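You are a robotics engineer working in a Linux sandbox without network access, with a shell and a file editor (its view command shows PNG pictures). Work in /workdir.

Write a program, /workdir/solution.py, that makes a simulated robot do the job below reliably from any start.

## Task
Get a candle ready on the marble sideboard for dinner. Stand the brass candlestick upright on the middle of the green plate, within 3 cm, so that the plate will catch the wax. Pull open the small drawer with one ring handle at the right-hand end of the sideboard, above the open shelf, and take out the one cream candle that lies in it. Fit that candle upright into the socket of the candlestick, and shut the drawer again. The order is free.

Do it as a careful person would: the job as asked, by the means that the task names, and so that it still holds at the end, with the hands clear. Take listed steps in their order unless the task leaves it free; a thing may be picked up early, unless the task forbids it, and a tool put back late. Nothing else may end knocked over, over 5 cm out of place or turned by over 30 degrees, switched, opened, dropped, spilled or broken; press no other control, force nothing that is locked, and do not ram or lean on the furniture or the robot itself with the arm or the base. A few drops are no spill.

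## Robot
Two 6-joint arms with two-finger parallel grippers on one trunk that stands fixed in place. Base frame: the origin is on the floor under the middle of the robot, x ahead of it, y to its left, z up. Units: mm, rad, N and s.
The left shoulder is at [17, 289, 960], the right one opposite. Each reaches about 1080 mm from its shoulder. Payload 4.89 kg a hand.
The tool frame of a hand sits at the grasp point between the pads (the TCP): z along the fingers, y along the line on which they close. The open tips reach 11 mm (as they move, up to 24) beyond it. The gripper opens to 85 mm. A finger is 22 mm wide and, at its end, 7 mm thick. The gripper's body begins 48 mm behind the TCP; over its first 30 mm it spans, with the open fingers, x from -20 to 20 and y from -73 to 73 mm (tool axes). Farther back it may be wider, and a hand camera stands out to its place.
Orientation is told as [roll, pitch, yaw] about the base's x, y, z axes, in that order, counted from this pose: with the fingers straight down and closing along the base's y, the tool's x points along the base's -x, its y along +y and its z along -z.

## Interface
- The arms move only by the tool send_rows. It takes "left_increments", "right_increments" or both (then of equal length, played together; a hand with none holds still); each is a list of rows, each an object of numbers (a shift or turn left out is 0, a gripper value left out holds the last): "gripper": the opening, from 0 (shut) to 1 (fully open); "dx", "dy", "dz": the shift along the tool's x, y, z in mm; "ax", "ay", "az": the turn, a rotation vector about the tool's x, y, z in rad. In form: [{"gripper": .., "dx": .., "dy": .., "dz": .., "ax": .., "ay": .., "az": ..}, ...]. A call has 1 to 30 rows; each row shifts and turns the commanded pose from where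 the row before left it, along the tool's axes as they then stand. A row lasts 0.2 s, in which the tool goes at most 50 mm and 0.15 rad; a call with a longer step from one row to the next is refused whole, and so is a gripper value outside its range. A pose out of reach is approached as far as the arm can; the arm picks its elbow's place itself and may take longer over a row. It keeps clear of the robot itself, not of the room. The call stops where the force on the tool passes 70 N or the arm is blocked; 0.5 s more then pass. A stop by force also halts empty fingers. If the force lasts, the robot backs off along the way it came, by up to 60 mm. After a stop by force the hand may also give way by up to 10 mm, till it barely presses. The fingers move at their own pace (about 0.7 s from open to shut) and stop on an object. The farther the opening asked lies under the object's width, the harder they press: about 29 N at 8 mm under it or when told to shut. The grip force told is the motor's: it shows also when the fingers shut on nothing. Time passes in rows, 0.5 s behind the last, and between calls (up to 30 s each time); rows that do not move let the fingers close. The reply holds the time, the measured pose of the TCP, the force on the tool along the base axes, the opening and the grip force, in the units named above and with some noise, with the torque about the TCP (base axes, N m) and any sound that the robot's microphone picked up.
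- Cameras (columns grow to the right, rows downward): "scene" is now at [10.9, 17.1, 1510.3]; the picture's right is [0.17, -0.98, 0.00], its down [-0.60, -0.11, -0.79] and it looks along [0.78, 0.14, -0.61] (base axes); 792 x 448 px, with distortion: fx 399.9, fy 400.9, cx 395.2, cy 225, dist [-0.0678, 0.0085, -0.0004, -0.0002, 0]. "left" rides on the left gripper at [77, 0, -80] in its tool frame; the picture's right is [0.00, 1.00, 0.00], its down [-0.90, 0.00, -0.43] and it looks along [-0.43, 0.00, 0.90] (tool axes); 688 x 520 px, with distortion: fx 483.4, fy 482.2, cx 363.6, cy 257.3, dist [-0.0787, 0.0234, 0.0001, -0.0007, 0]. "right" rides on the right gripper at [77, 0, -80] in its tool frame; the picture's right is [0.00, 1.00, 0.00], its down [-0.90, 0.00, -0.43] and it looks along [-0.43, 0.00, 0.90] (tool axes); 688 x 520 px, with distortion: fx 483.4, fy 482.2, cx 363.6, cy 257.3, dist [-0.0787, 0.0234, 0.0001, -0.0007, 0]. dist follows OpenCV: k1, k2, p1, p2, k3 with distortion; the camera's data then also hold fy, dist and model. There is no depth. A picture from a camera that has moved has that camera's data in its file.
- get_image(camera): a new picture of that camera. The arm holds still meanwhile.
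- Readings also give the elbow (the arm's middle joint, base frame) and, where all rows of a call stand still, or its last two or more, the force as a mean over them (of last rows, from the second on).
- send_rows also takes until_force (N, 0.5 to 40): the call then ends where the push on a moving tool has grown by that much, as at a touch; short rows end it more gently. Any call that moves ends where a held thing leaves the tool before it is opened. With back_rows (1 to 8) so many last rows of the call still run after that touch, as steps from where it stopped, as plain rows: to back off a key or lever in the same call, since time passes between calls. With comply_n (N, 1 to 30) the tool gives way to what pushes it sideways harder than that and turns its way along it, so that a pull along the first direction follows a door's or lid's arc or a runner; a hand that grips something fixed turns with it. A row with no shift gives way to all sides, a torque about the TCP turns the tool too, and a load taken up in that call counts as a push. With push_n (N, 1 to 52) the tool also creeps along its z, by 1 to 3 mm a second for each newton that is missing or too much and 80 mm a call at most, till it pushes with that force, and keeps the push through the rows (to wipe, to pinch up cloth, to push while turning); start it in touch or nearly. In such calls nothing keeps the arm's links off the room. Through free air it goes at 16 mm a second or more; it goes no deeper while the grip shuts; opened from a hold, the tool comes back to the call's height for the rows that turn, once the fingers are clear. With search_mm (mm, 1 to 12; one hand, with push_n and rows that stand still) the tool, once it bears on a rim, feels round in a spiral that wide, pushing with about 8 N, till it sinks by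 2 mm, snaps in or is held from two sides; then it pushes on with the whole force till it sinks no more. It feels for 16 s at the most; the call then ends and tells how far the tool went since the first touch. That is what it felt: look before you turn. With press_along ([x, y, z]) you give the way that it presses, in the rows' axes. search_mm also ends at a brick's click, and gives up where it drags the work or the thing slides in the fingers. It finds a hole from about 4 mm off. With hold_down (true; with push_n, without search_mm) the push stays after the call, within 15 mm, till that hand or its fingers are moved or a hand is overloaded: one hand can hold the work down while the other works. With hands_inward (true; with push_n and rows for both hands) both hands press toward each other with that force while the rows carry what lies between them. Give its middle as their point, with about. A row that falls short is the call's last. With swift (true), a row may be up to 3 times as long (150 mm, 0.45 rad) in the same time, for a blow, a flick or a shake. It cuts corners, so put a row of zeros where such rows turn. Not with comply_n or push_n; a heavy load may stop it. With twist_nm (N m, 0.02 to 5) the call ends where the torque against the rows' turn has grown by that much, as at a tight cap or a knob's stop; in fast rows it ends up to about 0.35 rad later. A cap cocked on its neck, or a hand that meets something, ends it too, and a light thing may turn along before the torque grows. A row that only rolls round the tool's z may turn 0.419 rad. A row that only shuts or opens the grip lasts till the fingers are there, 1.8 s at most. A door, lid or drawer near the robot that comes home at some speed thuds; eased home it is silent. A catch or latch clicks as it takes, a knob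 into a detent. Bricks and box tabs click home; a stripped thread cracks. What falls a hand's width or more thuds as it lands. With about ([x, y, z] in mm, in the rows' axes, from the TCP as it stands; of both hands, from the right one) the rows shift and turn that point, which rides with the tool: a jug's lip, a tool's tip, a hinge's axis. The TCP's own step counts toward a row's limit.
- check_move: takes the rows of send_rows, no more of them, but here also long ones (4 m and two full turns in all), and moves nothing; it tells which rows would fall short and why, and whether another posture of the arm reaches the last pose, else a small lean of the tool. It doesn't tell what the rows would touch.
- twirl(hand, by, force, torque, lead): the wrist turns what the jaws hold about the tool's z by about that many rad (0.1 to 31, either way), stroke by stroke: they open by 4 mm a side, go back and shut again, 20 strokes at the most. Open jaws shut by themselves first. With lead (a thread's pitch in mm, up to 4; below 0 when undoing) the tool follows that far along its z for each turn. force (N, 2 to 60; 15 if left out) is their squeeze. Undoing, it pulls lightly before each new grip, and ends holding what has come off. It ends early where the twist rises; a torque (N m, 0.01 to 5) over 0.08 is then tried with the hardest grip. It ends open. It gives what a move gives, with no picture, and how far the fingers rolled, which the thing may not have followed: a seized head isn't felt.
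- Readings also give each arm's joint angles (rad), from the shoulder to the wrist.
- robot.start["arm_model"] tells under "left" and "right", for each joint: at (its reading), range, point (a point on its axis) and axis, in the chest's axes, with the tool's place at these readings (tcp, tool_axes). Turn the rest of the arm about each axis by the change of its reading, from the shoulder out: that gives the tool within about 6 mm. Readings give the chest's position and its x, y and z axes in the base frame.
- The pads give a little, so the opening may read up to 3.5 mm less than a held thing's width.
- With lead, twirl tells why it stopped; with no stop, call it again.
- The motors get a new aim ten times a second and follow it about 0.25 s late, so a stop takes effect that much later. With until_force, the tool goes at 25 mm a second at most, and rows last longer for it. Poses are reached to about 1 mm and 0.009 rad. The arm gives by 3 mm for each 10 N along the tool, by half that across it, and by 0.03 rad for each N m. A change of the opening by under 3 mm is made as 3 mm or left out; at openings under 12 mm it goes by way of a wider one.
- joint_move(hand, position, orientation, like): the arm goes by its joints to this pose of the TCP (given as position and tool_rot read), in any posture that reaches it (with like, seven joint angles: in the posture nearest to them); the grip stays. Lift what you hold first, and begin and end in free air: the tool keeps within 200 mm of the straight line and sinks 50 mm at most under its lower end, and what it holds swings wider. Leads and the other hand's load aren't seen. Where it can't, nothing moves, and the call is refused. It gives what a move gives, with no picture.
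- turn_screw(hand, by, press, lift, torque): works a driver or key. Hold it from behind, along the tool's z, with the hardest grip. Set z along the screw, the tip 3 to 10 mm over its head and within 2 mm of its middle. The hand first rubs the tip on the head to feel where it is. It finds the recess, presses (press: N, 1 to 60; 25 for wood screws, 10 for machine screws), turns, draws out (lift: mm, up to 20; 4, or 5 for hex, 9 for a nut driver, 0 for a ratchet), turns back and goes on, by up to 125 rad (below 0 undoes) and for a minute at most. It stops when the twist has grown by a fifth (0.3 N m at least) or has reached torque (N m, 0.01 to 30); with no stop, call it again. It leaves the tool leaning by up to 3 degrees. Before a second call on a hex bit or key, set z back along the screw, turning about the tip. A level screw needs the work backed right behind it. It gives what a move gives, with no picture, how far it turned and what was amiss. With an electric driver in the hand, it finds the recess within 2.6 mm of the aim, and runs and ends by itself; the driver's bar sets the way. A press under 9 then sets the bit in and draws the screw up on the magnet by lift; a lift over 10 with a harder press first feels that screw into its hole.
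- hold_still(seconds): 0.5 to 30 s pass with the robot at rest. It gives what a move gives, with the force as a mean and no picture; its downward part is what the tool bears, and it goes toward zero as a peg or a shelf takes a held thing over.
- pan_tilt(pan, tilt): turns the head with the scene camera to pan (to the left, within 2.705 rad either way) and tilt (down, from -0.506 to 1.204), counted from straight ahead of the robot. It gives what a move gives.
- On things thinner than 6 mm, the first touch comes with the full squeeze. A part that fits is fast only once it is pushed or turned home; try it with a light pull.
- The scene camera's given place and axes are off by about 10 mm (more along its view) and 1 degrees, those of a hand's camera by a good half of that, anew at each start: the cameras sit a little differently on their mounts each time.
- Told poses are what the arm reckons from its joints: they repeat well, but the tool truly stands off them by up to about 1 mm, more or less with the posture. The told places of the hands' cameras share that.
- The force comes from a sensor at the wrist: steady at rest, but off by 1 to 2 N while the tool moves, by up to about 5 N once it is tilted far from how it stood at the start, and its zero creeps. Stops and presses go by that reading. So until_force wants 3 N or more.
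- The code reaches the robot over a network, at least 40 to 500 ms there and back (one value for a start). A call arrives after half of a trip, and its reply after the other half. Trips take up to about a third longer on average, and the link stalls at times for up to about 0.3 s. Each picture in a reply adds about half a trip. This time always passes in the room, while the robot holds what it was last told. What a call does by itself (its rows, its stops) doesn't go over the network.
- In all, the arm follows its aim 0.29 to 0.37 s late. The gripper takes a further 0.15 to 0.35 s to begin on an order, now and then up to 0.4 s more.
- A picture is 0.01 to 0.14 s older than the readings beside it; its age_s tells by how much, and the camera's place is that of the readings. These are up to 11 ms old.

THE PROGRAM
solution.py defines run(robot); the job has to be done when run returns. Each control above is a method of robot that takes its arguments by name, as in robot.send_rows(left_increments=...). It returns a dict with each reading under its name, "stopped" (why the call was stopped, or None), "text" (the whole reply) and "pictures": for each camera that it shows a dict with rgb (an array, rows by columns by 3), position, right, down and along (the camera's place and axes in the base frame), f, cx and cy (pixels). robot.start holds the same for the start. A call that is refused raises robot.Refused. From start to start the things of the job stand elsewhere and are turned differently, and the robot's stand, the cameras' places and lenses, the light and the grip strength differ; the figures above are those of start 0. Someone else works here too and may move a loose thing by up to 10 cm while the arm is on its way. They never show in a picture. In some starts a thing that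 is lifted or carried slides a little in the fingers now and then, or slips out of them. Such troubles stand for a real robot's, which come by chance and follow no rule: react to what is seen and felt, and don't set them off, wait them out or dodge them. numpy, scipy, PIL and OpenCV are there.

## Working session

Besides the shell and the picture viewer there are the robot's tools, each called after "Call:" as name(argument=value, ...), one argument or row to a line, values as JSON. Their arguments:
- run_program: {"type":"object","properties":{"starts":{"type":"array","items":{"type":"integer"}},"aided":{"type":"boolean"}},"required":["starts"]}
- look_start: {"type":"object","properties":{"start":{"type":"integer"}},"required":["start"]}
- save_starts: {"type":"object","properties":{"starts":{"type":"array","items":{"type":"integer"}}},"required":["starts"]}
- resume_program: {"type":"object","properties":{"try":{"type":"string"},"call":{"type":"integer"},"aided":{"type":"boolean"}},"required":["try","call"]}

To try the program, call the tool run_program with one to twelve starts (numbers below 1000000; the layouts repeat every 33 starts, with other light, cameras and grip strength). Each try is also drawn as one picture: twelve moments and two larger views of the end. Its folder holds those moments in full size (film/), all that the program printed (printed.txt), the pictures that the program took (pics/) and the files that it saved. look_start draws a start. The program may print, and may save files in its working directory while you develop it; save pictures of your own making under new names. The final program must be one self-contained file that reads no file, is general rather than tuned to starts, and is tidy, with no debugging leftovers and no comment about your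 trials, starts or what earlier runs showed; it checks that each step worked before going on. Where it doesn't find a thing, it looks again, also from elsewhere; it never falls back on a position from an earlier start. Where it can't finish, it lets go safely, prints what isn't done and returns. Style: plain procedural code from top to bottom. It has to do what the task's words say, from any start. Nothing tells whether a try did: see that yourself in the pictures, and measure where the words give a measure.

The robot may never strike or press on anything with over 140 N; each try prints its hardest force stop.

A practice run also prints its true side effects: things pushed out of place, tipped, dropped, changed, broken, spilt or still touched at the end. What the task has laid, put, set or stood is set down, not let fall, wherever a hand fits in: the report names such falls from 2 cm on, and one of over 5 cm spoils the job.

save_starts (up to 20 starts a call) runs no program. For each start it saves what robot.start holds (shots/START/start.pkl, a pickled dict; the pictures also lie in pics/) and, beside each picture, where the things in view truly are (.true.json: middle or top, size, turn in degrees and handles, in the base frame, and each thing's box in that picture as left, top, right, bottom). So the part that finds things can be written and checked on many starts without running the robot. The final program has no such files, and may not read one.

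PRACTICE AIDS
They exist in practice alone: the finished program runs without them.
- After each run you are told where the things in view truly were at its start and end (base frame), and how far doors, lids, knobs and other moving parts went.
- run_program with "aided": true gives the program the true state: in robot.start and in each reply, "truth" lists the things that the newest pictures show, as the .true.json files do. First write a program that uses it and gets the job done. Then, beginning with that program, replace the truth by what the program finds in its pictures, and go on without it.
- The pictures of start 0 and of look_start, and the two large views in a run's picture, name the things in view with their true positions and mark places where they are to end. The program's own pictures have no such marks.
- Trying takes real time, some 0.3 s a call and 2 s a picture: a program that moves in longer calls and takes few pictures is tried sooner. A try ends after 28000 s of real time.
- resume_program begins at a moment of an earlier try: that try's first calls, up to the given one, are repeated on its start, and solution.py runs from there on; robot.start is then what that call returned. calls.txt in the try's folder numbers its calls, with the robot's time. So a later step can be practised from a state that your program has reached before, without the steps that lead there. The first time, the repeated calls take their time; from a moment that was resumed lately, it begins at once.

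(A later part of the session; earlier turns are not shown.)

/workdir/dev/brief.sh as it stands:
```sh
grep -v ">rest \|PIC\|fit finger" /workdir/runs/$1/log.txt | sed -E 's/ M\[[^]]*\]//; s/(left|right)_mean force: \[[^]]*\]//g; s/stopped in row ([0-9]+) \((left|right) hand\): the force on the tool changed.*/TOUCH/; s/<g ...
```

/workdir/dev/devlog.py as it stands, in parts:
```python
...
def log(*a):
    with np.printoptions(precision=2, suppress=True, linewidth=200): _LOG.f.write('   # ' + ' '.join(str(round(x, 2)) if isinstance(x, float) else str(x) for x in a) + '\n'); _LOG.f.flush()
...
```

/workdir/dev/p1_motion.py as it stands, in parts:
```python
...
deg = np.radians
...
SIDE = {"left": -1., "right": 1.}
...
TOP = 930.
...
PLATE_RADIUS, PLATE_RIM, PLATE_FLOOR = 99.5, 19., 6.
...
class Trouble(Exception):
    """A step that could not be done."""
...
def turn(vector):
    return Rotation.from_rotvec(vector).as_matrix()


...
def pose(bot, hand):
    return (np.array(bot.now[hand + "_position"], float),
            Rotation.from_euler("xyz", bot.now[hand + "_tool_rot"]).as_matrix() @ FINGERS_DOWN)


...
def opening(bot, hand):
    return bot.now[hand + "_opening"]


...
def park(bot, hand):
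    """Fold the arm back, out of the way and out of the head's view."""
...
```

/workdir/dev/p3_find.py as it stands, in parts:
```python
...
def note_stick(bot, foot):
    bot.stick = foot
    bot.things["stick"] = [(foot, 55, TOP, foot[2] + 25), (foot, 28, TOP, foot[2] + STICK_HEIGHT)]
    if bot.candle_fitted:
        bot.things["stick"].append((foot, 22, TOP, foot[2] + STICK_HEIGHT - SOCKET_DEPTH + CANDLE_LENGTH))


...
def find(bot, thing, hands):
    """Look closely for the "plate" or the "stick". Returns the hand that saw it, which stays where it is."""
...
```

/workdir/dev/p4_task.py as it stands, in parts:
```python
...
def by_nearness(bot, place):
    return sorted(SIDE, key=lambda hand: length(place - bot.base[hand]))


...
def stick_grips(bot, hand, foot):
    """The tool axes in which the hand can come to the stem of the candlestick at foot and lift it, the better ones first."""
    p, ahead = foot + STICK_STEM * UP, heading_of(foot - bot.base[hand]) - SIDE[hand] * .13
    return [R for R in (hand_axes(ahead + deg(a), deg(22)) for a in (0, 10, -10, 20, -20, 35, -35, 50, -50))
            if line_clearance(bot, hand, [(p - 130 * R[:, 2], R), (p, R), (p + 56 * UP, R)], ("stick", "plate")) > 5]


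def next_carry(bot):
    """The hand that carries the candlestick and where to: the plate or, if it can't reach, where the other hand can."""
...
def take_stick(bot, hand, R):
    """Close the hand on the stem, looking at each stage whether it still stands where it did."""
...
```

```bash
cd /workdir/dev; cat > faults.py <<'EOF'

import fcntl as _fc, traceback as _tb
def _pop():
    with open('/workdir/dev/faults.txt','r+') as f:
        _fc.flock(f,_fc.LOCK_EX); L=f.read().split(); f.seek(0); f.truncate(); f.write('\n'.join(L[1:])); return L[0] if L else ''
_F={'name':None,'done':False}
def _is(n):
    if _F['name'] is None: _F['name']=_pop(); print('FAULT',_F['name'])
    return not _F['done'] and _F['name'].split(':')[0]==n
def _arg(): return [float(x) for x in _F['name'].split(':')[1].split(',')]
def _who(): return [f.name for f in _tb.extract_stack()]
_send=send
def send(bot,hand,rows,**o):
    w=_who()
    for n,fn,k in (('slip','take_candle',0),('ring','open_drawer',1),('drop','insert_candle',2)):
        if _is(n) and fn in w and len(rows)>=8 and 18<opening(bot,hand)<(30,60,30)[k] and not o and 'gripper' not in rows[0]:
            cut=int(_arg()[0]); _F['seen']=_F.get('seen',0)
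            if _F['seen']+len(rows)<cut: _F['seen']+=len(rows); break
            _F['done']=True; _send(bot,hand,rows[:cut-_F['seen']]); _send(bot,hand,[{'gripper':(.4,.9,.4)[k]}])
            if k==1: shift_=_send(bot,hand,[{'dz':-25}]); 
            bot.robot.hold_still(seconds=1); _send(bot,hand,[{'gripper':(0,.47,0)[k]}]); log('FAULT injected'); return 'the held thing left'
    return _send(bot,hand,rows,**o)
_carry=carry_stick
def carry_stick(bot,hand,goal):
    if _is('plate') and goal is bot.plate:
        _F['done']=True; goal=bot.plate=bot.plate+[*_arg(),0]; bot.things['plate']=[(bot.plate,PLATE_RADIUS,TOP,TOP+PLATE_RIM)]
    return _carry(bot,hand,goal)
_down=set_stick_down
def set_stick_down(bot,hand,goal):
    if _is('rim') or _is('late'):
        _F['done']=True; goal[:]=goal+[*_arg(),0]
    return _down(bot,hand,goal)
_stand=stand_stick
def stand_stick(bot,tolerance=8.):
    if _is('late'):
        hand,goal=next_carry(bot); find(bot,'plate',by_nearness(bot,bot.plate)); [park(bot,h) for h in SIDE]; find(bot,'stick',by_nearness(bot,bot.stick)); [park(bot,h) for h in SIDE]
        for _ in range(3):
            if take_stick(bot,hand,stick_grips(bot,hand,bot.stick)[0]): carry_stick(bot,hand,bot.plate); break
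        park(bot,hand); find(bot,'stick',by_nearness(bot,bot.stick)); [park(bot,h) for h in SIDE]; return
    return _stand(bot,tolerance)
_insert=insert_candle
def insert_candle(bot,hand,held):
    if _is('stick'):
        _F['done']=True; note_stick(bot,bot.stick+[*_arg(),0])
    if _is('held'):
        _F['done']=True; s,a=_arg(); Q=turn([0,deg(a),0]); held=Q@(held[0]+s*held[1][:,2]),Q@held[1]
    return _insert(bot,hand,held)
_lower=lower_into_socket
def lower_into_socket(bot,hand,held,doubtful):
    if _is('quit'): raise Trouble('test')
    if _is('miss'):
        _F['done']=True; held=held[0]+pose(bot,hand)[1].T@[*_arg(),0],held[1]
    return _lower(bot,hand,held,doubtful)
_takec=take_candle
def take_candle(bot,hand,candle):
    if _is('candle'):
        _F['done']=True; candle=candle[0]+[*_arg(),0],candle[1]
    return _takec(bot,hand,candle)
EOF
cat p1_motion.py p2_vision.py p3_find.py p4_task.py devlog.py faults.py > ../solution.py; printf 'slip:6\nslip:15\nring:12\nplate:60,-50\nstick:-50,60\nheld:25,12\n' > faults.txt
```

```text
(no output)
```

Call:
run_program(
  starts=[0,1,2,5,8,10],
  aided=true,
)

```text
start 0: the program ran to its end; ended at 310 s after 151 calls; force stops 0; side effects: none; picture: runs/017_start0/film.png
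truly, at the start (base frame, mm): candle drawer middle [934.0, -195.0, 818.0], slid to 0.0 (shut 0.0, open 400.0); brass candlestick middle [998.0, 324.0, 1006.0], turned 37.0 degrees; side plate top [845.0, 98.0, 936.0], turned -1.0 degrees
truly, at the end (base frame, mm): candle drawer middle [934.0, -195.0, 818.0], slid to -0.0 (shut 0.0, open 400.0); brass candlestick middle [849.0, 98.0, 1012.0], turned 24.0 degrees; side plate top [845.0, 98.0, 936.0], turned -1.0 degrees; spare candle middle [849.0, 98.0, 1234.0], turned 139.0 degrees; candlestick socket top [849.0, 98.0, 1056.0], turned 24.0 degrees
truly, parts that move: candle drawer slides from 0 (shut) to 400 (open) mm: 0 at the start, 0 to 382.5 on the way, -0 at the end; candle drawer ring turns from 0 (shut) to 120 (open) degrees: 0 at the start, 0 to 73.7 on the way, 1.6 at the end; silver drawer ring turns from 0 (shut) to 120 (open) degrees: 0 at the start, 0 to 0 on the way, 0 at the end; silver drawer slides from 0 (shut) to 400 (open) mm: 0 at the start, 0 to 0 on the way, 0 at the end; drawer key turns from 0 (shut) to 90 (open) degrees: -0 at the start, -0 to -0 on the way, -0 at the end
FAULT stick:-50,60
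The candle stands ready on the plate and the drawer is shut.

start 1: the program ran to its end; ended at 309 s after 120 calls; force stops 0; side effects: none; picture: runs/017_start1/film.png
truly, at the start (base frame, mm): candle drawer middle [934.0, -195.0, 818.0], slid to 0.0 (shut 0.0, open 400.0); brass candlestick middle [850.0, 416.0, 1006.0], turned -58.0 degrees; side plate top [854.0, 72.0, 936.0], turned -117.0 degrees; candlestick socket top [850.0, 416.0, 1050.0], turned -58.0 degrees
truly, at the end (base frame, mm): candle drawer middle [934.0, -195.0, 818.0], slid to -0.0 (shut 0.0, open 400.0); brass candlestick middle [855.0, 74.0, 1012.0], turned -82.0 degrees; side plate top [854.0, 72.0, 936.0], turned -117.0 degrees; spare candle middle [856.0, 72.0, 1234.0], turned 137.0 degrees; candlestick socket top [855.0, 74.0, 1056.0], turned -82.0 degrees
truly, parts that move: candle drawer slides from 0 (shut) to 400 (open) mm: 0 at the start, 0 to 383.4 on the way, -0 at the end; candle drawer ring turns from 0 (shut) to 120 (open) degrees: 0 at the start, 0 to 77.8 on the way, 1.6 at the end; drawer key turns from 0 (shut) to 90 (open) degrees: -0 at the start, -0 to -0 on the way, -0 at the end; silver drawer ring turns from 0 (shut) to 120 (open) degrees: 0 at the start, 0 to 0 on the way, 0 at the end; silver drawer slides from 0 (shut) to 400 (open) mm: 0 at the start, 0 to 0 on the way, 0 at the end
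FAULT held:25,12
The candle stands ready on the plate and the drawer is shut.

start 2: the program ran to its end; ended at 398 s after 162 calls; force stops 0; side effects: none; picture: runs/017_start2/film.png
truly, at the start (base frame, mm): candle drawer middle [1034.0, -195.0, 818.0], slid to 0.0 (shut 0.0, open 400.0); brass candlestick middle [1040.0, 290.0, 1006.0], turned -104.0 degrees; side plate top [952.0, -201.0, 936.0], turned -47.0 degrees
truly, at the end (base frame, mm): candle drawer middle [1034.0, -195.0, 818.0], slid to -0.0 (shut 0.0, open 400.0); brass candlestick middle [964.0, -201.0, 1012.0], turned -142.0 degrees; side plate top [952.0, -201.0, 936.0], turned -47.0 degrees; spare candle middle [964.0, -200.0, 1234.0], turned 119.0 degrees; candlestick socket top [964.0, -201.0, 1056.0], turned -142.0 degrees
truly, parts that move: candle drawer slides from 0 (shut) to 400 (open) mm: 0 at the start, 0 to 382.7 on the way, -0 at the end; candle drawer ring turns from 0 (shut) to 120 (open) degrees: 0 at the start, 0 to 77.6 on the way, 1.5 at the end; silver drawer ring turns from 0 (shut) to 120 (open) degrees: 0 at the start, 0 to 0 on the way, 0 at the end; drawer key turns from 0 (shut) to 90 (open) degrees: -0 at the start, -0 to -0 on the way, -0 at the end; silver drawer slides from 0 (shut) to 400 (open) mm: 0 at the start, 0 to 0 on the way, 0 at the end
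FAULT plate:60,-50
The candle stands ready on the plate and the drawer is shut.

start 5: the program ran to its end; ended at 322 s after 137 calls; force stops 0; side effects: none; picture: runs/017_start5/film.png
truly, at the start (base frame, mm): candle drawer middle [984.0, -245.0, 818.0], slid to 0.0 (shut 0.0, open 400.0); brass candlestick middle [884.0, 263.0, 1006.0], turned 128.0 degrees; side plate top [898.0, -154.0, 936.0], turned -44.0 degrees
truly, at the end (base frame, mm): candle drawer middle [984.0, -245.0, 818.0], slid to -0.0 (shut 0.0, open 400.0); brass candlestick middle [899.0, -156.0, 1012.0], turned 104.0 degrees; side plate top [898.0, -154.0, 936.0], turned -44.0 degrees; spare candle middle [900.0, -156.0, 1234.0], turned 122.0 degrees; candlestick socket top [899.0, -156.0, 1056.0], turned 104.0 degrees
truly, parts that move: candle drawer slides from 0 (shut) to 400 (open) mm: 0 at the start, 0 to 383.5 on the way, -0 at the end; candle drawer ring turns from 0 (shut) to 120 (open) degrees: 0 at the start, 0 to 76.6 on the way, 1.6 at the end; silver drawer ring turns from 0 (shut) to 120 (open) degrees: 0 at the start, 0 to 0 on the way, 0 at the end; drawer key turns from 0 (shut) to 90 (open) degrees: -0 at the start, -0 to -0 on the way, -0 at the end; silver drawer slides from 0 (shut) to 400 (open) mm: 0 at the start, 0 to 0 on the way, 0 at the end
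FAULT slip:6
The candle stands ready on the plate and the drawer is shut.

start 8: the program ran to its end; ended at 350 s after 152 calls; force stops 0; side effects: none; picture: runs/017_start8/film.png
truly, at the start (base frame, mm): candle drawer middle [984.0, -195.0, 818.0], slid to 0.0 (shut 0.0, open 400.0); brass candlestick middle [936.0, 338.0, 1006.0], turned 173.0 degrees; side plate top [830.0, -46.0, 936.0], turned -170.0 degrees
truly, at the end (base frame, mm): candle drawer middle [984.0, -195.0, 818.0], slid to -0.0 (shut 0.0, open 400.0); brass candlestick middle [830.0, -46.0, 1012.0], turned 139.0 degrees; side plate top [830.0, -46.0, 936.0], turned -170.0 degrees; spare candle middle [830.0, -46.0, 1234.0], turned 131.0 degrees; candlestick socket top [830.0, -46.0, 1056.0], turned 139.0 degrees
truly, parts that move: candle drawer slides from 0 (shut) to 400 (open) mm: 0 at the start, 0 to 383.5 on the way, -0 at the end; candle drawer ring turns from 0 (shut) to 120 (open) degrees: 0 at the start, 0 to 78.1 on the way, 1.6 at the end; silver drawer ring turns from 0 (shut) to 120 (open) degrees: 0 at the start, 0 to 0 on the way, 0 at the end; drawer key turns from 0 (shut) to 90 (open) degrees: -0 at the start, -0 to -0 on the way, -0 at the end; silver drawer slides from 0 (shut) to 400 (open) mm: 0 at the start, 0 to 0 on the way, 0 at the end
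FAULT slip:15
The candle stands ready on the plate and the drawer is shut.

start 10: the program ran to its end; ended at 376 s after 166 calls; force stops 0; side effects: none; picture: runs/017_start10/film.png
truly, at the start (base frame, mm): candle drawer middle [984.0, -195.0, 818.0], slid to 0.0 (shut 0.0, open 400.0); brass candlestick middle [872.0, 295.0, 1006.0], turned -18.0 degrees; side plate top [898.0, 11.0, 936.0], turned 16.0 degrees
truly, at the end (base frame, mm): candle drawer middle [984.0, -195.0, 818.0], slid to -0.0 (shut 0.0, open 400.0); brass candlestick middle [900.0, 9.0, 1012.0], turned -47.0 degrees; side plate top [898.0, 11.0, 936.0], turned 16.0 degrees; spare candle middle [901.0, 8.0, 1234.0], turned 132.0 degrees; candlestick socket top [900.0, 9.0, 1056.0], turned -47.0 degrees
truly, parts that move: candle drawer slides from 0 (shut) to 400 (open) mm: 0 at the start, 0 to 382.5 on the way, -0 at the end; candle drawer ring turns from 0 (shut) to 120 (open) degrees: 0 at the start, 0 to 79.1 on the way, 1.6 at the end; silver drawer ring turns from 0 (shut) to 120 (open) degrees: 0 at the start, 0 to 0 on the way, 0 at the end; drawer key turns from 0 (shut) to 90 (open) degrees: -0 at the start, -0 to -0 on the way, -0 at the end; silver drawer slides from 0 (shut) to 400 (open) mm: 0 at the start, 0 to 0 on the way, 0 at the end
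FAULT ring:12
The candle stands ready on the plate and the drawer is shut.
```

```bash
cd /workdir; python3 dev/summ.py '017_*'; for s in 5 8; do echo == $s; sh dev/brief.sh 017_start$s 150 | grep -B4 -A14 "FAULT inj"; done; echo == 10;  sh dev/brief.sh 017_start10 150 | grep -B3 -A14 "FAULT inj"
```

```text
017_start0 sticks 1 rings 1 candles 1 F (9, '55open_drawer') # cpu 28.26
    slab:100,99 plate:69,97,78,82,88 clear_stick:95,94,96,88,78,91,2,1,19,23,18,88,89,88,87,86,87,77 ring:78,85,84 candle:52,53,99,99,100 butt:91,91,90,90 fitted:97
    # EARLY 14.3 o[-2.35 -1.8 42.99][0.1 0.27] o[-1.85 -0.29 7.24][-0.07 0.3 ] n0:32 n0:32
017_start1 sticks 1 rings 1 candles 1 F (14, '108shut_drawer>move') # cpu 24.09
    slab:100,82 plate:81,96,77,84,86 clear_stick:95,7,9,94,81,79,87,93,93,90,96,89,79 ring:81,91,89 candle:59,57,97,98,100 butt:72,78,90,90 fitted:92
    o[-12.28 -26.15 14.18][0.2 0.76] o[-0.75 1.02 8.31][-0.04 -0.28] n0:32 n0:32
017_start10 sticks 1 rings 2 candles 1 F (16, '78open_drawer>shut_drawer>move') # cpu 30.46
    slab:100,79 plate:94,90,93,77,88,87 clear_stick:94,6,10,95,90,7,8,90,84,84,89,90,91,86,89,89,78 ring:82,88,86,88,90 candle:56,56,98,99,100 butt:90,90,92,92 fitted:84
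    o[-0.87 -2.2 43.61][0.49 0.21] o[ 0.21 -0.26 8.7 ][0.09 0.18] n0:32 n0:32
017_start2 sticks 2 rings 1 candles 1 F (21, '150shut_drawer>move') # cpu 24.39
    slab:100,81 plate:73,100,100,74,77,93,93 clear_stick:97,9,94,88,78,90,84,74,93,80,96,93,84,78,87 ring:78,88,88 candle:54,56,98,99,100 butt:92,92,86,86 fitted:100
    # EARLY 28.7 o[-0.27 -1.6 38.83][0.44 0.57] o[0.08 0.58 7.4 ][ 0.33 -0.01] n0:32 n0:32
017_start5 sticks 1 rings 1 candles 3 F (11, '125shut_drawer>move') # cpu 27.22
    slab:100,79 plate:59,100,77,90,90 clear_stick:68,7,12,92,89,80,92,92,91,97,92,85,87 ring:84,88,88 candle:56,56,99,99,100,54,56,98,98,100 butt:90,90,82,82 fitted:66
    o[-5. -6.3 42.51][2.72 3.64] o[0.48 1.88 7.16][ 0.14 -0.24] n0:32 n0:32
017_start8 sticks 1 rings 1 candles 3 F (10, '43k>carry_stick>carry_stick>move') # cpu 33.43
    slab:99,84 plate:80,94,94,72,90,86 clear_stick:95,11,11,93,93,61,93,84,79,94,93,95,92,95,82,86 ring:78,89,86 candle:51,56,98,98,100,98,97,56,63,100 butt:94,94,94,94 fitted:56
    
     STOP 83 fit_candle>take_candle>take_candle stopped in row 7 (right hand): the held thing left the tool; the commanded pose is now the measured one
     o[-2.94 -0.13 42.98][-0.02 0.4 ] o[-1.26 1.42 8.08][ 0.02 -0.09] n0:32 n0:32
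== 5
68 fit_candle>take_candle>take_candle t148 r [657.7, -285.0, 870.7] F[-0.1, 0.0, -2.3] op23.2/20.5  
69 fit_candle>take_candle>take_candle t150 r [657.8, -285.1, 870.7] F[-0.1, -0.3, -1.0] op34.0/0.1   
70 fit_candle>take_candle>take_candle t152 r [657.7, -285.0, 870.7] F[0.0, -0.1, -0.8] op34.0/0.0 {'seconds': 1}  
71 fit_candle>take_candle>take_candle t154 r [657.7, -285.0, 870.7] F[0.1, -0.1, -0.9] op0.0/16.9   
   # FAULT injected
72 fit_candle>take_candle>take_candle>set_fingers t155 r [657.8, -285.0, 870.7] F[-0.1, -0.1, -0.8] op50.0/0.0   
73 fit_candle>take_candle>take_candle>shift>move t157 r [657.5, -284.8, 981.5] F[-0.4, 0.0, -0.4] op50.0/0.1  
74 fit_candle>find_candle>views_of>travel t160 r [481.7, -245.1, 1148.1] F[0.4, -0.5, -0.2] op84.8/0.0  
   # fit candle 0.54 [ 474.48 -285.01  806.44] err [20.47 -1.21  0.74]
   # fit candle 0.57 [ 471.1  -284.64  807.38] err [17.08 -0.84  3.35]
   # fit candle 0.98 [ 808.99 -286.68  806.49] err [-1.01 -1.19 -0.51]
   # fit candle 0.98 [ 808.24 -286.62  807.18] err [-1.76 -1.15 -0.04]
77 fit_candle>take_candle>take_candle>travel t165 r [628.3, -285.9, 918.2] F[0.6, -0.3, 0.7] op50.0/0.0  
   # fit candle 1.0 [ 810.24 -286.11  806.9 ] err [ 0.24 -0.82 -0.22]
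80 fit_candle>take_candle>take_candle>move t169 r [650.3, -285.4, 838.8] F[-0.1, -0.3, 0.8] op50.0/0.1  
82 fit_candle>take_candle>take_candle>move t173 r [649.9, -285.5, 818.2] F[0.3, -0.1, 1.8] op50.0/0.2 {'until_force': 4} TOUCH
84 fit_candle>take_candle>take_candle>shift>move t175 r [649.8, -285.4, 822.6] F[0.3, -0.1, -0.1] op50.0/0.0  
85 fit_candle>take_candle>take_candle>set_fingers t177 r [649.9, -285.4, 822.7] F[0.4, -0.1, 0.2] op23.2/20.9   
86 fit_candle>take_candle>take_candle t181 r [540.5, -285.5, 908.1] F[0.9, -0.3, -1.8] op23.2/20.9  
== 8
83 fit_candle>take_candle>take_candle t184 r [656.2, -233.0, 872.8] F[0.1, 0.1, -0.8] op0.0/33.6  stopped in row 7 (right hand): the held thing left t
84 fit_candle>take_candle>take_candle t185 r [656.1, -233.0, 872.9] F[0.2, -0.2, -0.2] op33.9/0.1   
85 fit_candle>take_candle>take_candle t187 r [656.1, -233.0, 872.9] F[0.0, -0.2, -0.1] op33.9/0.1 {'seconds': 1}  
86 fit_candle>take_candle>take_candle t189 r [656.1, -233.0, 872.9] F[0.1, -0.5, -0.3] op0.0/33.9   
   # FAULT injected
87 fit_candle>take_candle>take_candle>set_fingers t190 r [656.1, -233.0, 872.9] F[-0.4, -0.4, -0.2] op49.9/0.1   
88 fit_candle>take_candle>take_candle>shift>move t192 r [655.8, -233.1, 982.8] F[0.0, -0.1, -0.5] op49.9/0.0  
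89 fit_candle>find_candle>views_of>travel t195 r [480.5, -195.0, 1147.6] F[0.4, -0.7, -0.6] op85.0/0.1  
   # fit candle 0.98 [ 816.31 -237.29  806.88] err [-2.66  0.73  0.65]
   # fit candle 0.97 [ 816.49 -237.27  806.87] err [-2.48  0.72  0.44]
   # fit candle 0.57 [ 479.06 -230.31  805.92] err [16.    0.06 -0.1 ]
   # fit candle 0.63 [ 474.68 -229.32  805.87] err [11.6   0.24 -0.31]
92 fit_candle>take_candle>take_candle>travel t200 r [636.6, -233.6, 917.3] F[0.3, -0.1, -0.5] op49.9/0.0  
   # fit candle 1.0 [ 818.1  -237.42  806.42] err [-0.87  0.42  0.18]
95 fit_candle>take_candle>take_candle>move t204 r [658.1, -234.6, 837.1] F[0.5, 0.0, -0.1] op49.9/0.0  
97 fit_candle>take_candle>take_candle>move t208 r [658.7, -234.7, 818.3] F[0.3, -0.3, 0.4] op49.9/0.1 {'until_force': 4} TOUCH
99 fit_candle>take_candle>take_candle>shift>move t210 r [658.1, -234.4, 822.4] F[0.8, -0.4, -1.0] op49.9/0.1  
100 fit_candle>take_candle>take_candle>set_fingers t212 r [658.2, -234.4, 822.7] F[0.9, -0.2, -0.7] op23.0/42.1   
101 fit_candle>take_candle>take_candle t216 r [548.1, -233.2, 907.9] F[0.3, -0.2, -1.7] op23.0/41.6  
== 10
70 open_drawer t153 r [539.3, -196.1, 878.1] F[0.3, 0.9, -0.7] op77.3/0.1  
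71 open_drawer t154 r [539.5, -196.1, 878.3] F[0.3, 1.2, -0.7] op77.3/0.0 {'seconds': 1}  
72 open_drawer t156 r [539.5, -196.0, 878.3] F[0.3, 1.0, -0.4] op40.1/0.1   
   # FAULT injected
73 open_drawer>set_fingers t157 r [539.5, -196.0, 878.3] F[0.5, 1.0, -0.5] op75.1/0.1   
74 open_drawer>shift>move t159 r [500.1, -197.0, 1124.3] F[0.4, 0.6, -0.2] op75.1/0.0  
75 open_drawer>shut_drawer>travel t161 r [338.5, -126.5, 979.0] F[0.9, 0.0, 0.0] op0.0/22.0  
76 open_drawer>shut_drawer>move t166 r [337.4, -125.7, 859.4] F[1.1, 0.2, -0.5] op0.0/22.3 {'until_force': 8} 
77 open_drawer>shut_drawer t183 r [723.8, -126.3, 847.9] F[-4.0, -0.4, -1.1] op0.0/17.9 {'until_force': 25} 
78 open_drawer>shut_drawer>move t190 r [737.0, -126.2, 847.7] F[-15.8, -0.9, -0.7] op0.0/18.0 {'until_force': 15} 
79 open_drawer>shut_drawer>move t192 r [736.9, -126.2, 847.5] F[-3.7, 0.5, -0.6] op0.0/18.2 {'until_force': 15} TOUCH
80 open_drawer>shut_drawer>shift>move t194 r [677.5, -126.4, 877.8] F[-0.2, 0.9, -0.8] op0.0/22.7  
81 open_drawer>shut_drawer>look_at_ring>travel t196 r [684.7, -196.7, 862.8] F[-0.8, 0.7, -0.4] op85.2/0.1  
   # fit ring 0.86 [ 753.14 -195.64  833.01] err 
84 open_drawer>shut_drawer>park>travel t201 r [342.7, -420.6, 1115.8] F[0.6, -0.6, -0.3] op85.2/0.1  
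85 open_drawer>look_at_ring>travel t205 r [684.6, -196.6, 862.7] F[-0.2, 0.3, -0.9] op85.2/0.0  
   # fit ring 0.88 [ 753.38 -195.56  832.94] err 
88 open_drawer t208 r [741.0, -196.0, 838.4] F[-0.2, 0.6, -0.2] op75.1/0.0  
```

```bash
cd /workdir; sh dev/brief.sh 017_start2 150 | sed -n 24,66p; echo; sh dev/brief.sh 017_start0 150 | grep -A22 "take_candle>set_fingers"
```

```text
29 stand_stick>stand_stick>carry_stick>carry_stick>move t69 l [879.9, 2.6, 1073.3] F[2.1, -1.1, -11.5] op25.1/30.2  
30 stand_stick>stand_stick>carry_stick>carry_stick>set_stick_down>set_stick_down>move t70 l [879.4, 2.9, 1073.8] F[2.0, -1.4, -11.8] op25.1/30.1   
32 stand_stick>stand_stick>carry_stick>carry_stick>set_stick_down>set_stick_down>move t75 l [879.5, 3.0, 1019.6] F[0.9, -1.0, -9.6] op25.1/29.6 {'unti
34 stand_stick>stand_stick>carry_stick>carry_stick>back_away>set_fingers t78 l [879.5, 2.8, 1020.0] F[1.3, -1.1, -5.7] op85.1/0.1   
35 stand_stick>stand_stick>carry_stick>carry_stick>back_away t81 l [765.6, 43.6, 1068.5] F[1.1, -1.2, -6.6] op85.1/0.1  
36 stand_stick>stand_stick>park>travel t86 l [342.9, 422.5, 1116.1] F[0.5, 0.4, -0.4] op85.1/0.1  
37 stand_stick>stand_stick>find>views_of>travel t91 r [827.1, -232.6, 1185.2] F[-0.6, 0.4, 0.2] op85.1/0.1  
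   # fit plate 1.0 [ 953.17 -201.98  930.97] err [ 1.17 -0.98  0.97]
   # fit clear_stick 0.9 [882.53   2.33 929.77] err [ 1.47 -0.44 -0.23]
42 stand_stick>stand_stick>park>travel t100 r [342.8, -420.9, 1116.1] F[0.3, 0.2, -0.2] op85.1/0.0  
43 stand_stick>stand_stick>take_stick>travel t106 r [768.2, -37.7, 1066.9] F[-6.0, 2.2, -0.4] op85.1/0.0  
   # fit clear_stick 0.84 [880.61   1.9  931.11] err [ 0.01 -1.04  1.11]
46 stand_stick>stand_stick>take_stick>move t110 r [828.2, -16.3, 1040.2] F[-6.6, 3.0, -0.6] op85.1/0.0  
   # fit clear_stick 0.74 [880.95   2.1  930.92] err [ 0.24 -0.91  0.92]
49 stand_stick>stand_stick>take_stick>move t116 r [881.1, 2.6, 1017.3] F[-5.4, 2.6, -0.7] op85.1/0.0 {'until_force': 6} 
51 stand_stick>stand_stick>take_stick>set_fingers t119 r [881.0, 2.6, 1017.7] F[-6.0, 2.6, -0.7] op25.7/30.0   
52 stand_stick>stand_stick>carry_stick>carry_stick>move t122 r [881.4, 2.6, 1073.6] F[-5.6, 3.0, -7.5] op25.7/30.1  
53 stand_stick>stand_stick>carry_stick>carry_stick>move t125 r [1012.6, -251.6, 1072.1] F[-5.9, 3.1, -6.3] op25.7/29.9  
54 stand_stick>stand_stick>carry_stick>carry_stick>views_of>travel t132 l [811.9, -110.4, 1180.3] F[0.5, -0.4, -1.5] op85.1/0.0  
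   # fit plate 0.74 [ 952.24 -203.17  929.13] err [ 0.24 -2.17 -0.87]
57 stand_stick>stand_stick>carry_stick>carry_stick>park>travel t141 l [379.0, 422.2, 1142.5] F[0.6, -0.1, -0.2] op85.1/0.1  
58 stand_stick>stand_stick>carry_stick>carry_stick>park>travel t142 l [344.4, 422.7, 1115.6] F[0.5, 0.0, 0.2] op85.1/0.0  
59 stand_stick>stand_stick>carry_stick>carry_stick>move t144 r [952.3, -202.7, 1072.4] F[-6.0, 2.8, -7.1] op25.7/29.7  
60 stand_stick>stand_stick>carry_stick>carry_stick>views_of>travel t151 l [824.5, -75.9, 1134.5] F[0.3, -0.1, -2.1] op85.1/0.1  
   # fit plate 0.77 [ 951.33 -202.61  929.42] err [-0.67 -1.61 -0.58]
63 stand_stick>stand_stick>carry_stick>carry_stick>set_stick_down>set_stick_down>move t154 r [952.3, -202.8, 1072.4] F[-6.5, 2.6, -7.3] op25.7/29.8   
65 stand_stick>stand_stick>carry_stick>carry_stick>set_stick_down>set_stick_down>move t158 r [952.1, -202.3, 1052.7] F[-5.9, 2.6, -4.3] op25.7/29.6 {'
   # EARLY 28.7
67 stand_stick>stand_stick>carry_stick>carry_stick>set_stick_down>set_stick_down>set_fingers t161 r [952.8, -202.5, 1051.5] F[-6.2, 3.5, -7.0] op35.3/
68 stand_stick>stand_stick>carry_stick>carry_stick>set_stick_down>set_stick_down>move t164 r [952.2, -203.2, 1024.1] F[-5.9, 2.9, -0.5] op34.6/0.1  
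69 stand_stick>stand_stick>carry_stick>carry_stick>back_away>set_fingers t166 r [952.1, -203.1, 1023.4] F[-5.6, 2.9, -0.4] op85.1/0.1   
70 stand_stick>stand_stick>carry_stick>carry_stick>back_away t169 r [832.5, -216.6, 1072.7] F[-5.1, 3.1, -1.1] op85.1/0.0  
71 stand_stick>stand_stick>park>travel t173 r [343.6, -423.9, 1116.1] F[1.3, 0.6, 0.1] op85.1/0.1  
72 stand_stick>stand_stick>find>views_of>travel t178 r [824.2, -234.8, 1185.2] F[-1.2, 0.0, 0.5] op85.1/0.1  
   # fit plate 0.93 [ 953.32 -202.06  930.95] err [ 1.32 -1.06  0.95]
   # fit clear_stick 0.93 [ 963.96 -202.16  936.97] err [-0.04 -1.12  0.97]
77 stand_stick>stand_stick>park>travel t189 l [342.6, 422.4, 1115.6] F[1.2, 0.2, -0.8] op85.1/0.1  
78 stand_stick>stand_stick>park>travel t194 r [343.4, -424.2, 1115.9] F[0.4, -0.1, 0.5] op85.1/0.1  
79 open_drawer>look_at_ring>travel t198 r [728.1, -196.4, 861.7] F[-5.7, 2.4, -0.4] op85.1/0.1  
   # fit ring 0.88 [ 803.67 -195.96  832.92] err 
82 open_drawer t202 r [790.0, -196.1, 837.7] F[-5.9, 2.4, -0.4] op75.2/0.1  
83 open_drawer>set_fingers t204 r [789.5, -195.1, 837.8] F[-7.7, 6.5, 0.0] op55.4/29.6   
84 open_drawer t206 r [766.1, -195.0, 854.9] F[-3.6, 6.5, -3.3] op55.4/29.6  

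70 fit_candle>take_candle>take_candle>set_fingers t142 r [612.7, -233.4, 822.4] F[-0.1, 0.5, -0.9] op23.2/28.1   
71 fit_candle>take_candle>take_candle t146 r [502.2, -234.9, 908.6] F[-1.0, -0.4, -3.0] op23.2/28.9  
72 fit_candle>take_candle>take_candle>move t148 r [502.2, -234.9, 1038.8] F[-0.1, 1.0, -1.3] op23.2/28.5  
73 fit_candle>insert_candle>insert_candle>travel t156 r [784.9, 113.3, 1299.9] F[-0.6, -0.4, -1.9] op23.2/28.9  
74 fit_candle>insert_candle>insert_candle>travel t158 r [790.5, 141.5, 1291.8] F[-1.3, -0.6, -0.7] op23.2/28.5  
75 fit_candle>insert_candle>insert_candle>socket_views>travel t162 l [664.5, 132.8, 1178.8] F[0.1, -3.1, 1.9] op85.2/0.1  
   # fit clear_stick 0.02 [814.61 145.75 939.5 ] err [-34.41  47.73   3.5 ]
78 fit_candle>insert_candle>insert_candle>socket_views>travel t164 l [670.9, 110.2, 1178.8] F[0.3, -2.6, 2.5] op85.2/0.0  
   # fit clear_stick 0.01 [814.64 152.01 938.06] err [-34.32  54.02   2.06]
81 fit_candle>insert_candle>insert_candle>socket_views>travel t168 l [694.0, 244.4, 1178.8] F[0.5, -4.6, 1.1] op85.2/0.1  
   # fit clear_stick 0.19 [787.84 149.25 931.56] err [-61.21  51.29  -4.44]
84 fit_candle>insert_candle>insert_candle>socket_views>travel t171 l [751.9, 284.7, 1178.2] F[0.2, -3.8, 0.7] op85.2/0.0  
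   # fit clear_stick 0.23 [809.51 174.34 933.18] err [-39.48  76.44  -2.82]
87 fit_candle>insert_candle>insert_candle>socket_views>travel t174 l [775.1, 290.9, 1177.8] F[-0.6, -3.1, 0.6] op85.2/0.1  
   # fit clear_stick 0.18 [807.93 160.83 937.62] err [-41.1   62.75   1.62]
90 fit_candle>insert_candle>insert_candle>find>views_of>travel t178 l [676.1, 201.3, 1188.0] F[0.6, -1.3, 0.2] op85.2/0.0  
   # fit clear_stick 0.88 [848.42  97.16 936.27] err [-0.5  -1.03  0.27]
93 fit_candle>insert_candle>insert_candle>park>travel t184 l [345.1, 423.1, 1118.8] F[0.2, -0.5, 0.7] op85.2/0.0  
94 fit_candle>insert_candle>insert_candle>travel t186 r [840.0, 82.3, 1291.7] F[-1.4, 0.9, -2.3] op23.2/29.1  
95 fit_candle>insert_candle>insert_candle>socket_views>travel t191 l [808.4, 226.0, 1177.8] F[-0.6, -3.3, 1.1] op85.2/0.0  
   # fit clear_stick 0.89 [848.   96.6 936. ] err [-1.05 -1.65 -0.  ]
98 fit_candle>insert_candle>insert_candle>socket_views>travel t197 l [718.5, 55.6, 1179.1] F[0.1, -3.3, 2.1] op85.2/0.1  
   # fit clear_stick 0.88 [847.79  96.55 936.99] err [-1.18 -1.25  0.99]
```

```bash
cd /workdir/dev; printf 'slip:17\nrim:45,20\nlate:22,-14\nquit\nmiss:3,2\ncandle:10,60\n' > faults.txt
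```

```text
(no output)
```

Call:
run_program(
  starts=[3,4,6,7,11,13],
  aided=true,
)

```text
start 3: the program ran to its end; ended at 290 s after 125 calls; force stops 0; side effects: none; picture: runs/018_start3/film.png
truly, at the start (base frame, mm): candle drawer middle [984.0, -245.0, 818.0], slid to 0.0 (shut 0.0, open 400.0); brass candlestick middle [978.0, 272.0, 1006.0], turned -42.0 degrees; side plate top [841.0, -100.0, 936.0], turned -148.0 degrees; candlestick socket top [978.0, 272.0, 1050.0], turned -42.0 degrees
truly, at the end (base frame, mm): candle drawer middle [984.0, -245.0, 818.0], slid to -0.0 (shut 0.0, open 400.0); brass candlestick middle [843.0, -100.0, 1012.0], turned -66.0 degrees; side plate top [841.0, -100.0, 936.0], turned -148.0 degrees; spare candle middle [843.0, -100.0, 1234.0], turned 128.0 degrees; candlestick socket top [843.0, -100.0, 1056.0], turned -66.0 degrees
truly, parts that move: candle drawer slides from 0 (shut) to 400 (open) mm: 0 at the start, 0 to 383.5 on the way, -0 at the end; candle drawer ring turns from 0 (shut) to 120 (open) degrees: 0 at the start, 0 to 75.9 on the way, 1.5 at the end; silver drawer ring turns from 0 (shut) to 120 (open) degrees: 0 at the start, 0 to 0 on the way, 0 at the end; drawer key turns from 0 (shut) to 90 (open) degrees: -0 at the start, -0 to -0 on the way, -0 at the end; silver drawer slides from 0 (shut) to 400 (open) mm: 0 at the start, 0 to 0 on the way, 0 at the end
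FAULT candle:10,60
The candle stands ready on the plate and the drawer is shut.

start 4: the program ran to its end; ended at 159 s after 77 calls; force stops 0; side effects: none; picture: runs/018_start4/film.png
truly, at the start (base frame, mm): candle drawer middle [1034.0, -195.0, 818.0], slid to 0.0 (shut 0.0, open 400.0); brass candlestick middle [886.0, 389.0, 1006.0], turned -152.0 degrees; side plate top [913.0, -94.0, 936.0], turned 97.0 degrees
truly, at the end (base frame, mm): candle drawer middle [651.0, -195.0, 818.0], slid to 382.3 (shut 0.0, open 400.0); brass candlestick middle [915.0, -93.0, 1012.0], turned 180.0 degrees; side plate top [913.0, -94.0, 936.0], turned 97.0 degrees; spare candle middle [581.0, -232.0, 856.0], turned -94.0 degrees; candlestick socket top [915.0, -93.0, 1056.0], turned 180.0 degrees; candle drawer ring middle [419.0, -195.0, 833.0], turned to 2.5 degrees (shut 0.0, open 120.0)
truly, parts that move: candle drawer slides from 0 (shut) to 400 (open) mm: 0 at the start, 0 to 382.3 on the way, 382.3 at the end; candle drawer ring turns from 0 (shut) to 120 (open) degrees: 0 at the start, 0 to 76.8 on the way, 2.5 at the end; drawer key turns from 0 (shut) to 90 (open) degrees: -0 at the start, -0 to -0 on the way, -0 at the end; silver drawer ring turns from 0 (shut) to 120 (open) degrees: 0 at the start, 0 to 0 on the way, 0 at the end; silver drawer slides from 0 (shut) to 400 (open) mm: 0 at the start, 0 to 0 on the way, 0 at the end
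FAULT slip:17
Stopped, as the candle can't be brought to the candlestick. Not done: fit the candle; shut the drawer; check that the candlestick is on the middle of the plate.

start 6: the program ran to its end; ended at 420 s after 152 calls; force stops 0; side effects: none; picture: runs/018_start6/film.png
truly, at the start (base frame, mm): candle drawer middle [934.0, -145.0, 818.0], slid to 0.0 (shut 0.0, open 400.0); brass candlestick middle [768.0, 483.0, 1006.0], turned 127.0 degrees; side plate top [798.0, -21.0, 936.0], turned -18.0 degrees; candlestick socket top [768.0, 483.0, 1050.0], turned 127.0 degrees
truly, at the end (base frame, mm): candle drawer middle [934.0, -145.0, 818.0], slid to 0.0 (shut 0.0, open 400.0); brass candlestick middle [834.0, -10.0, 1019.0], turned 97.0 degrees; side plate top [798.0, -21.0, 936.0], turned -18.0 degrees; candlestick socket top [829.0, -12.0, 1063.0], turned 97.0 degrees
truly, parts that move: candle drawer slides from 0 (shut) to 400 (open) mm: 0 at the start, 0 to 0 on the way, 0 at the end; candle drawer ring turns from 0 (shut) to 120 (open) degrees: 0 at the start, 0 to 0 on the way, 0 at the end; drawer key turns from 0 (shut) to 90 (open) degrees: -0 at the start, -0 to -0 on the way, -0 at the end; silver drawer ring turns from 0 (shut) to 120 (open) degrees: 0 at the start, 0 to 0 on the way, 0 at the end; silver drawer slides from 0 (shut) to 400 (open) mm: 0 at the start, 0 to 0 on the way, 0 at the end
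FAULT rim:45,20
Stopped, as the candlestick would not come to stand on the middle of the plate. Not done: stand the candlestick on the plate; open the drawer; fit the candle; shut the drawer; check that the candlestick is on the middle of the plate.

start 7: the program ran to its end; ended at 321 s after 151 calls; force stops 0; side effects: none; picture: runs/018_start7/film.png
truly, at the start (base frame, mm): candle drawer middle [984.0, -195.0, 818.0], slid to 0.0 (shut 0.0, open 400.0); brass candlestick middle [869.0, 360.0, 1006.0], turned 24.0 degrees; side plate top [843.0, -91.0, 936.0], turned 154.0 degrees; candlestick socket top [869.0, 360.0, 1050.0], turned 24.0 degrees
truly, at the end (base frame, mm): candle drawer middle [984.0, -195.0, 818.0], slid to -0.0 (shut 0.0, open 400.0); brass candlestick middle [844.0, -89.0, 1012.0], turned -3.0 degrees; side plate top [843.0, -91.0, 936.0], turned 154.0 degrees; spare candle middle [843.0, -89.0, 1234.0], turned 128.0 degrees; candlestick socket top [844.0, -89.0, 1056.0], turned -3.0 degrees
truly, parts that move: candle drawer slides from 0 (shut) to 400 (open) mm: 0 at the start, 0 to 384.5 on the way, -0 at the end; candle drawer ring turns from 0 (shut) to 120 (open) degrees: 0 at the start, 0 to 78.5 on the way, 1.6 at the end; silver drawer ring turns from 0 (shut) to 120 (open) degrees: 0 at the start, 0 to 0 on the way, 0 at the end; drawer key turns from 0 (shut) to 90 (open) degrees: -0 at the start, -0 to -0 on the way, -0 at the end; silver drawer slides from 0 (shut) to 400 (open) mm: 0 at the start, 0 to 0 on the way, 0 at the end
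FAULT miss:3,2
The candle stands ready on the plate and the drawer is shut.

start 11: the program ran to its end; ended at 537 s after 215 calls; force stops 0; side effects: none; picture: runs/018_start11/film.png
truly, at the start (base frame, mm): candle drawer middle [934.0, -145.0, 818.0], slid to 0.0 (shut 0.0, open 400.0); brass candlestick middle [772.0, 231.0, 1006.0], turned 101.0 degrees; side plate top [895.0, 25.0, 936.0], turned 178.0 degrees; candlestick socket top [772.0, 231.0, 1050.0], turned 101.0 degrees
truly, at the end (base frame, mm): candle drawer middle [934.0, -145.0, 818.0], slid to -0.0 (shut 0.0, open 400.0); brass candlestick middle [918.0, 20.0, 1016.0], turned 83.0 degrees; side plate top [895.0, 25.0, 936.0], turned 177.0 degrees; spare candle middle [896.0, 28.0, 1237.0], turned 131.0 degrees; candlestick socket top [916.0, 21.0, 1059.0], turned 83.0 degrees
truly, parts that move: candle drawer slides from 0 (shut) to 400 (open) mm: 0 at the start, 0 to 382.6 on the way, -0 at the end; candle drawer ring turns from 0 (shut) to 120 (open) degrees: 0 at the start, 0 to 75.8 on the way, 1.5 at the end; silver drawer ring turns from 0 (shut) to 120 (open) degrees: 0 at the start, 0 to 0 on the way, 0 at the end; drawer key turns from 0 (shut) to 90 (open) degrees: -0 at the start, -0 to -0 on the way, -0 at the end
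FAULT late:22,-14
The candle stands ready on the plate and the drawer is shut.

start 13: the program ran to its end; ended at 307 s after 141 calls; force stops 0; side effects: none; picture: runs/018_start13/film.png
truly, at the start (base frame, mm): candle drawer middle [1034.0, -145.0, 818.0], slid to 0.0 (shut 0.0, open 400.0); brass candlestick middle [1012.0, 251.0, 1006.0], turned 1.0 degrees; side plate top [964.0, -59.0, 936.0], turned -128.0 degrees; candlestick socket top [1012.0, 251.0, 1050.0], turned 1.0 degrees
truly, at the end (base frame, mm): candle drawer middle [651.0, -145.0, 818.0], slid to 382.5 (shut 0.0, open 400.0); brass candlestick middle [964.0, -59.0, 1012.0], turned -17.0 degrees; side plate top [964.0, -59.0, 936.0], turned -128.0 degrees; spare candle middle [678.0, -185.0, 807.0], turned -90.0 degrees; candlestick socket top [964.0, -59.0, 1056.0], turned -17.0 degrees; side plate middle [964.0, -59.0, 940.0], turned -128.0 degrees; candle drawer ring middle [418.0, -145.0, 833.0], turned to 2.4 degrees (shut 0.0, open 120.0); silk marigold middle [1134.0, 73.0, 1182.0], turned -91.0 degrees; silk marigold middle [1128.0, 100.0, 1208.0], turned -90.0 degrees; silk marigold middle [1130.0, 126.0, 1181.0], turned -90.0 degrees; silk marigold middle [1163.0, 40.0, 1182.0], turned -90.0 degrees; silk daisy middle [1153.0, 63.0, 1224.0], turned -90.0 degrees; silk daisy middle [1131.0, 173.0, 1181.0], turned -90.0 degrees; silk marigold middle [1183.0, 45.0, 1217.0], turned -90.0 degrees; silk marigold middle [1146.0, 126.0, 1242.0], turned -90.0 degrees; silk marigold middle [1142.0, 172.0, 1219.0], turned -90.0 degrees
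truly, parts that move: candle drawer slides from 0 (shut) to 400 (open) mm: 0 at the start, 0 to 382.8 on the way, 382.5 at the end; candle drawer ring turns from 0 (shut) to 120 (open) degrees: 0 at the start, 0 to 74.9 on the way, 2.4 at the end; silver drawer ring turns from 0 (shut) to 120 (open) degrees: 0 at the start, 0 to 0 on the way, 0 at the end
FAULT quit
Stopped, as test. Not done: fit the candle; shut the drawer; check that the candlestick is on the middle of the plate.
```

```bash
cd /workdir; sh dev/brief.sh 018_start6 170 | sed -n 22,62p | sed 's/stand_stick>//g'; echo; sh dev/brief.sh 018_start4 150 | grep -A14 "FAULT inj"
```

```text
25 take_stick>move t60 l [770.0, 481.4, 1017.3] F[1.6, -0.3, -1.6] op85.1/0.1 {'until_force': 6} 
27 take_stick>set_fingers t64 l [769.9, 481.6, 1017.5] F[1.9, -0.5, -1.3] op25.9/32.6   
28 carry_stick>carry_stick>move t66 l [769.7, 481.9, 1073.7] F[1.7, -0.3, -7.8] op25.9/32.6  
29 carry_stick>carry_stick>move t71 l [799.5, -21.1, 1073.6] F[1.5, 0.1, -8.2] op25.9/32.9  
30 carry_stick>carry_stick>views_of>travel t76 r [641.4, -106.3, 1134.8] F[2.5, 0.7, -1.3] op85.1/0.0  
   # fit plate 0.74 [800.13 -20.82 929.94] err [ 2.13  0.18 -0.06]
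33 carry_stick>carry_stick>set_stick_down>set_stick_down>move t80 l [845.1, -1.0, 1073.6] F[1.3, 0.5, -7.7] op25.9/33.0  
35 carry_stick>carry_stick>set_stick_down>set_stick_down>move t84 l [844.2, -1.3, 1037.1] F[1.1, -0.3, -5.0] op25.9/33.2 {'until_force': 4} TOUCH
   # EARLY 13.1
37 carry_stick>carry_stick>set_stick_down>set_stick_down>set_fingers t87 l [845.1, -0.9, 1036.7] F[1.0, 0.1, -3.8] op35.2/0.4   
38 carry_stick>carry_stick>set_stick_down>set_stick_down>move t89 l [844.6, -0.9, 1024.3] F[0.5, -1.0, -0.8] op35.5/0.6  
39 carry_stick>carry_stick>back_away>set_fingers t91 l [845.5, -0.3, 1024.0] F[1.5, 0.2, -1.6] op85.1/0.0   
40 carry_stick>carry_stick>back_away t94 l [734.8, 47.6, 1072.1] F[1.8, -0.1, -1.8] op85.1/0.0  
41 park>travel t99 l [343.4, 421.4, 1115.7] F[0.3, -0.1, 0.1] op85.1/0.0  
42 find>views_of>travel t100 r [685.5, -83.6, 1185.7] F[1.6, 0.3, -0.7] op85.1/0.1  
   # fit plate 0.86 [799.48 -20.81 929.81] err [ 1.48  0.19 -0.19]
   # fit clear_stick 0.5 [847.67  -4.44 932.67] err [ 13.43   6.02 -10.33]
   # fit clear_stick 0.92 [844.39  -6.95 943.53] err [ 0.71 -0.54 -0.18]
47 park>travel t112 r [341.6, -420.6, 1115.3] F[0.5, -0.3, 0.0] op85.1/0.1  
48 take_stick>travel t117 r [721.0, -53.9, 1080.2] F[4.2, 2.4, -3.6] op85.1/0.1  
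   # fit clear_stick 0.35 [878.93   3.77 939.56] err [45.12 12.9  -3.45]
   # fit clear_stick 0.47 [865.04  -0.46 940.09] err [22.72  6.11 -3.45]
51 take_stick>move t123 r [721.0, -54.0, 1080.3] F[4.3, 2.6, -3.7] op85.1/0.0   
52 park>travel t128 r [341.6, -420.3, 1116.6] F[0.9, 0.4, 0.3] op85.1/0.0  
53 find>views_of>travel t133 r [684.9, -83.5, 1186.4] F[1.4, 0.4, -1.1] op85.1/0.1  
   # fit plate 0.87 [799.67 -20.67 929.41] err [ 1.67  0.33 -0.59]
   # fit clear_stick 0.49 [847.61  -4.45 932.4 ] err [ 13.37   5.97 -10.6 ]
   # fit clear_stick 0.91 [844.5   -6.81 943.17] err [ 0.77 -0.47 -0.55]
58 park>travel t144 r [342.2, -420.8, 1115.8] F[0.3, -0.1, -0.3] op85.1/0.0  
59 take_stick>travel t149 r [729.6, -73.4, 1079.2] F[4.9, 1.5, -2.0] op85.1/0.1  
   # fit clear_stick 0.29 [867.86   9.15 938.52] err [33.46 19.74 -4.48]
   # fit clear_stick 0.46 [854.25  -1.43 941.02] err [ 8.09  3.7  -3.12]
62 take_stick>move t154 r [729.6, -73.5, 1079.2] F[5.0, 1.6, -2.1] op85.1/0.0   
63 park>travel t159 r [341.6, -420.5, 1116.1] F[0.5, 0.2, -0.4] op85.1/0.0  
64 find>views_of>travel t164 r [684.9, -83.3, 1186.5] F[1.8, 0.5, -0.7] op85.1/0.0  
   # fit plate 0.87 [799.56 -20.43 929.48] err [ 1.56  0.57 -0.52]
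   # fit clear_stick 0.49 [847.65  -4.02 932.38] err [ 13.38   6.4  -10.63]
   # fit clear_stick 0.92 [844.52  -6.53 943.04] err [ 0.84 -0.14 -0.66]
69 park>travel t176 r [342.1, -421.0, 1115.9] F[0.6, -0.3, 0.0] op85.1/0.1  
70 take_stick>travel t181 r [715.1, -32.9, 1079.5] F[3.5, 3.5, -3.7] op85.1/0.1  
   # fit clear_stick 0.35 [878.36  -0.7  939.95] err [44.37  8.9  -3.05]

   # FAULT injected
72 fit_candle>take_candle>take_candle>set_fingers t151 r [603.7, -232.2, 908.8] F[-0.1, 0.0, 0.4] op50.0/0.1   
73 fit_candle>take_candle>take_candle>shift>move t152 r [603.0, -232.3, 1019.1] F[0.0, 0.3, 0.1] op50.0/0.0  
74 fit_candle>find_candle>views_of>travel t154 r [529.5, -194.8, 1147.6] F[0.1, -0.2, 0.0] op85.2/0.1  
   # fit candle 0.82 [ 412.7  -242.02  805.22] err [  9.65  -6.16 -52.66]
   # fit candle 0.85 [ 408.87 -242.24  805.12] err [  5.81  -6.3  -52.94]
   # fit candle 0.75 [ 751.   -230.81  806.51] err [ -7.85  -6.09 -48.22]
   # fit candle 0.76 [ 750.75 -230.74  806.88] err [ -8.09  -5.9  -46.78]
77 fit_candle>candle_hand>park>travel t159 r [342.3, -421.6, 1114.8] F[0.1, 0.0, 0.4] op85.2/0.2  
   # cpu 18.05
```

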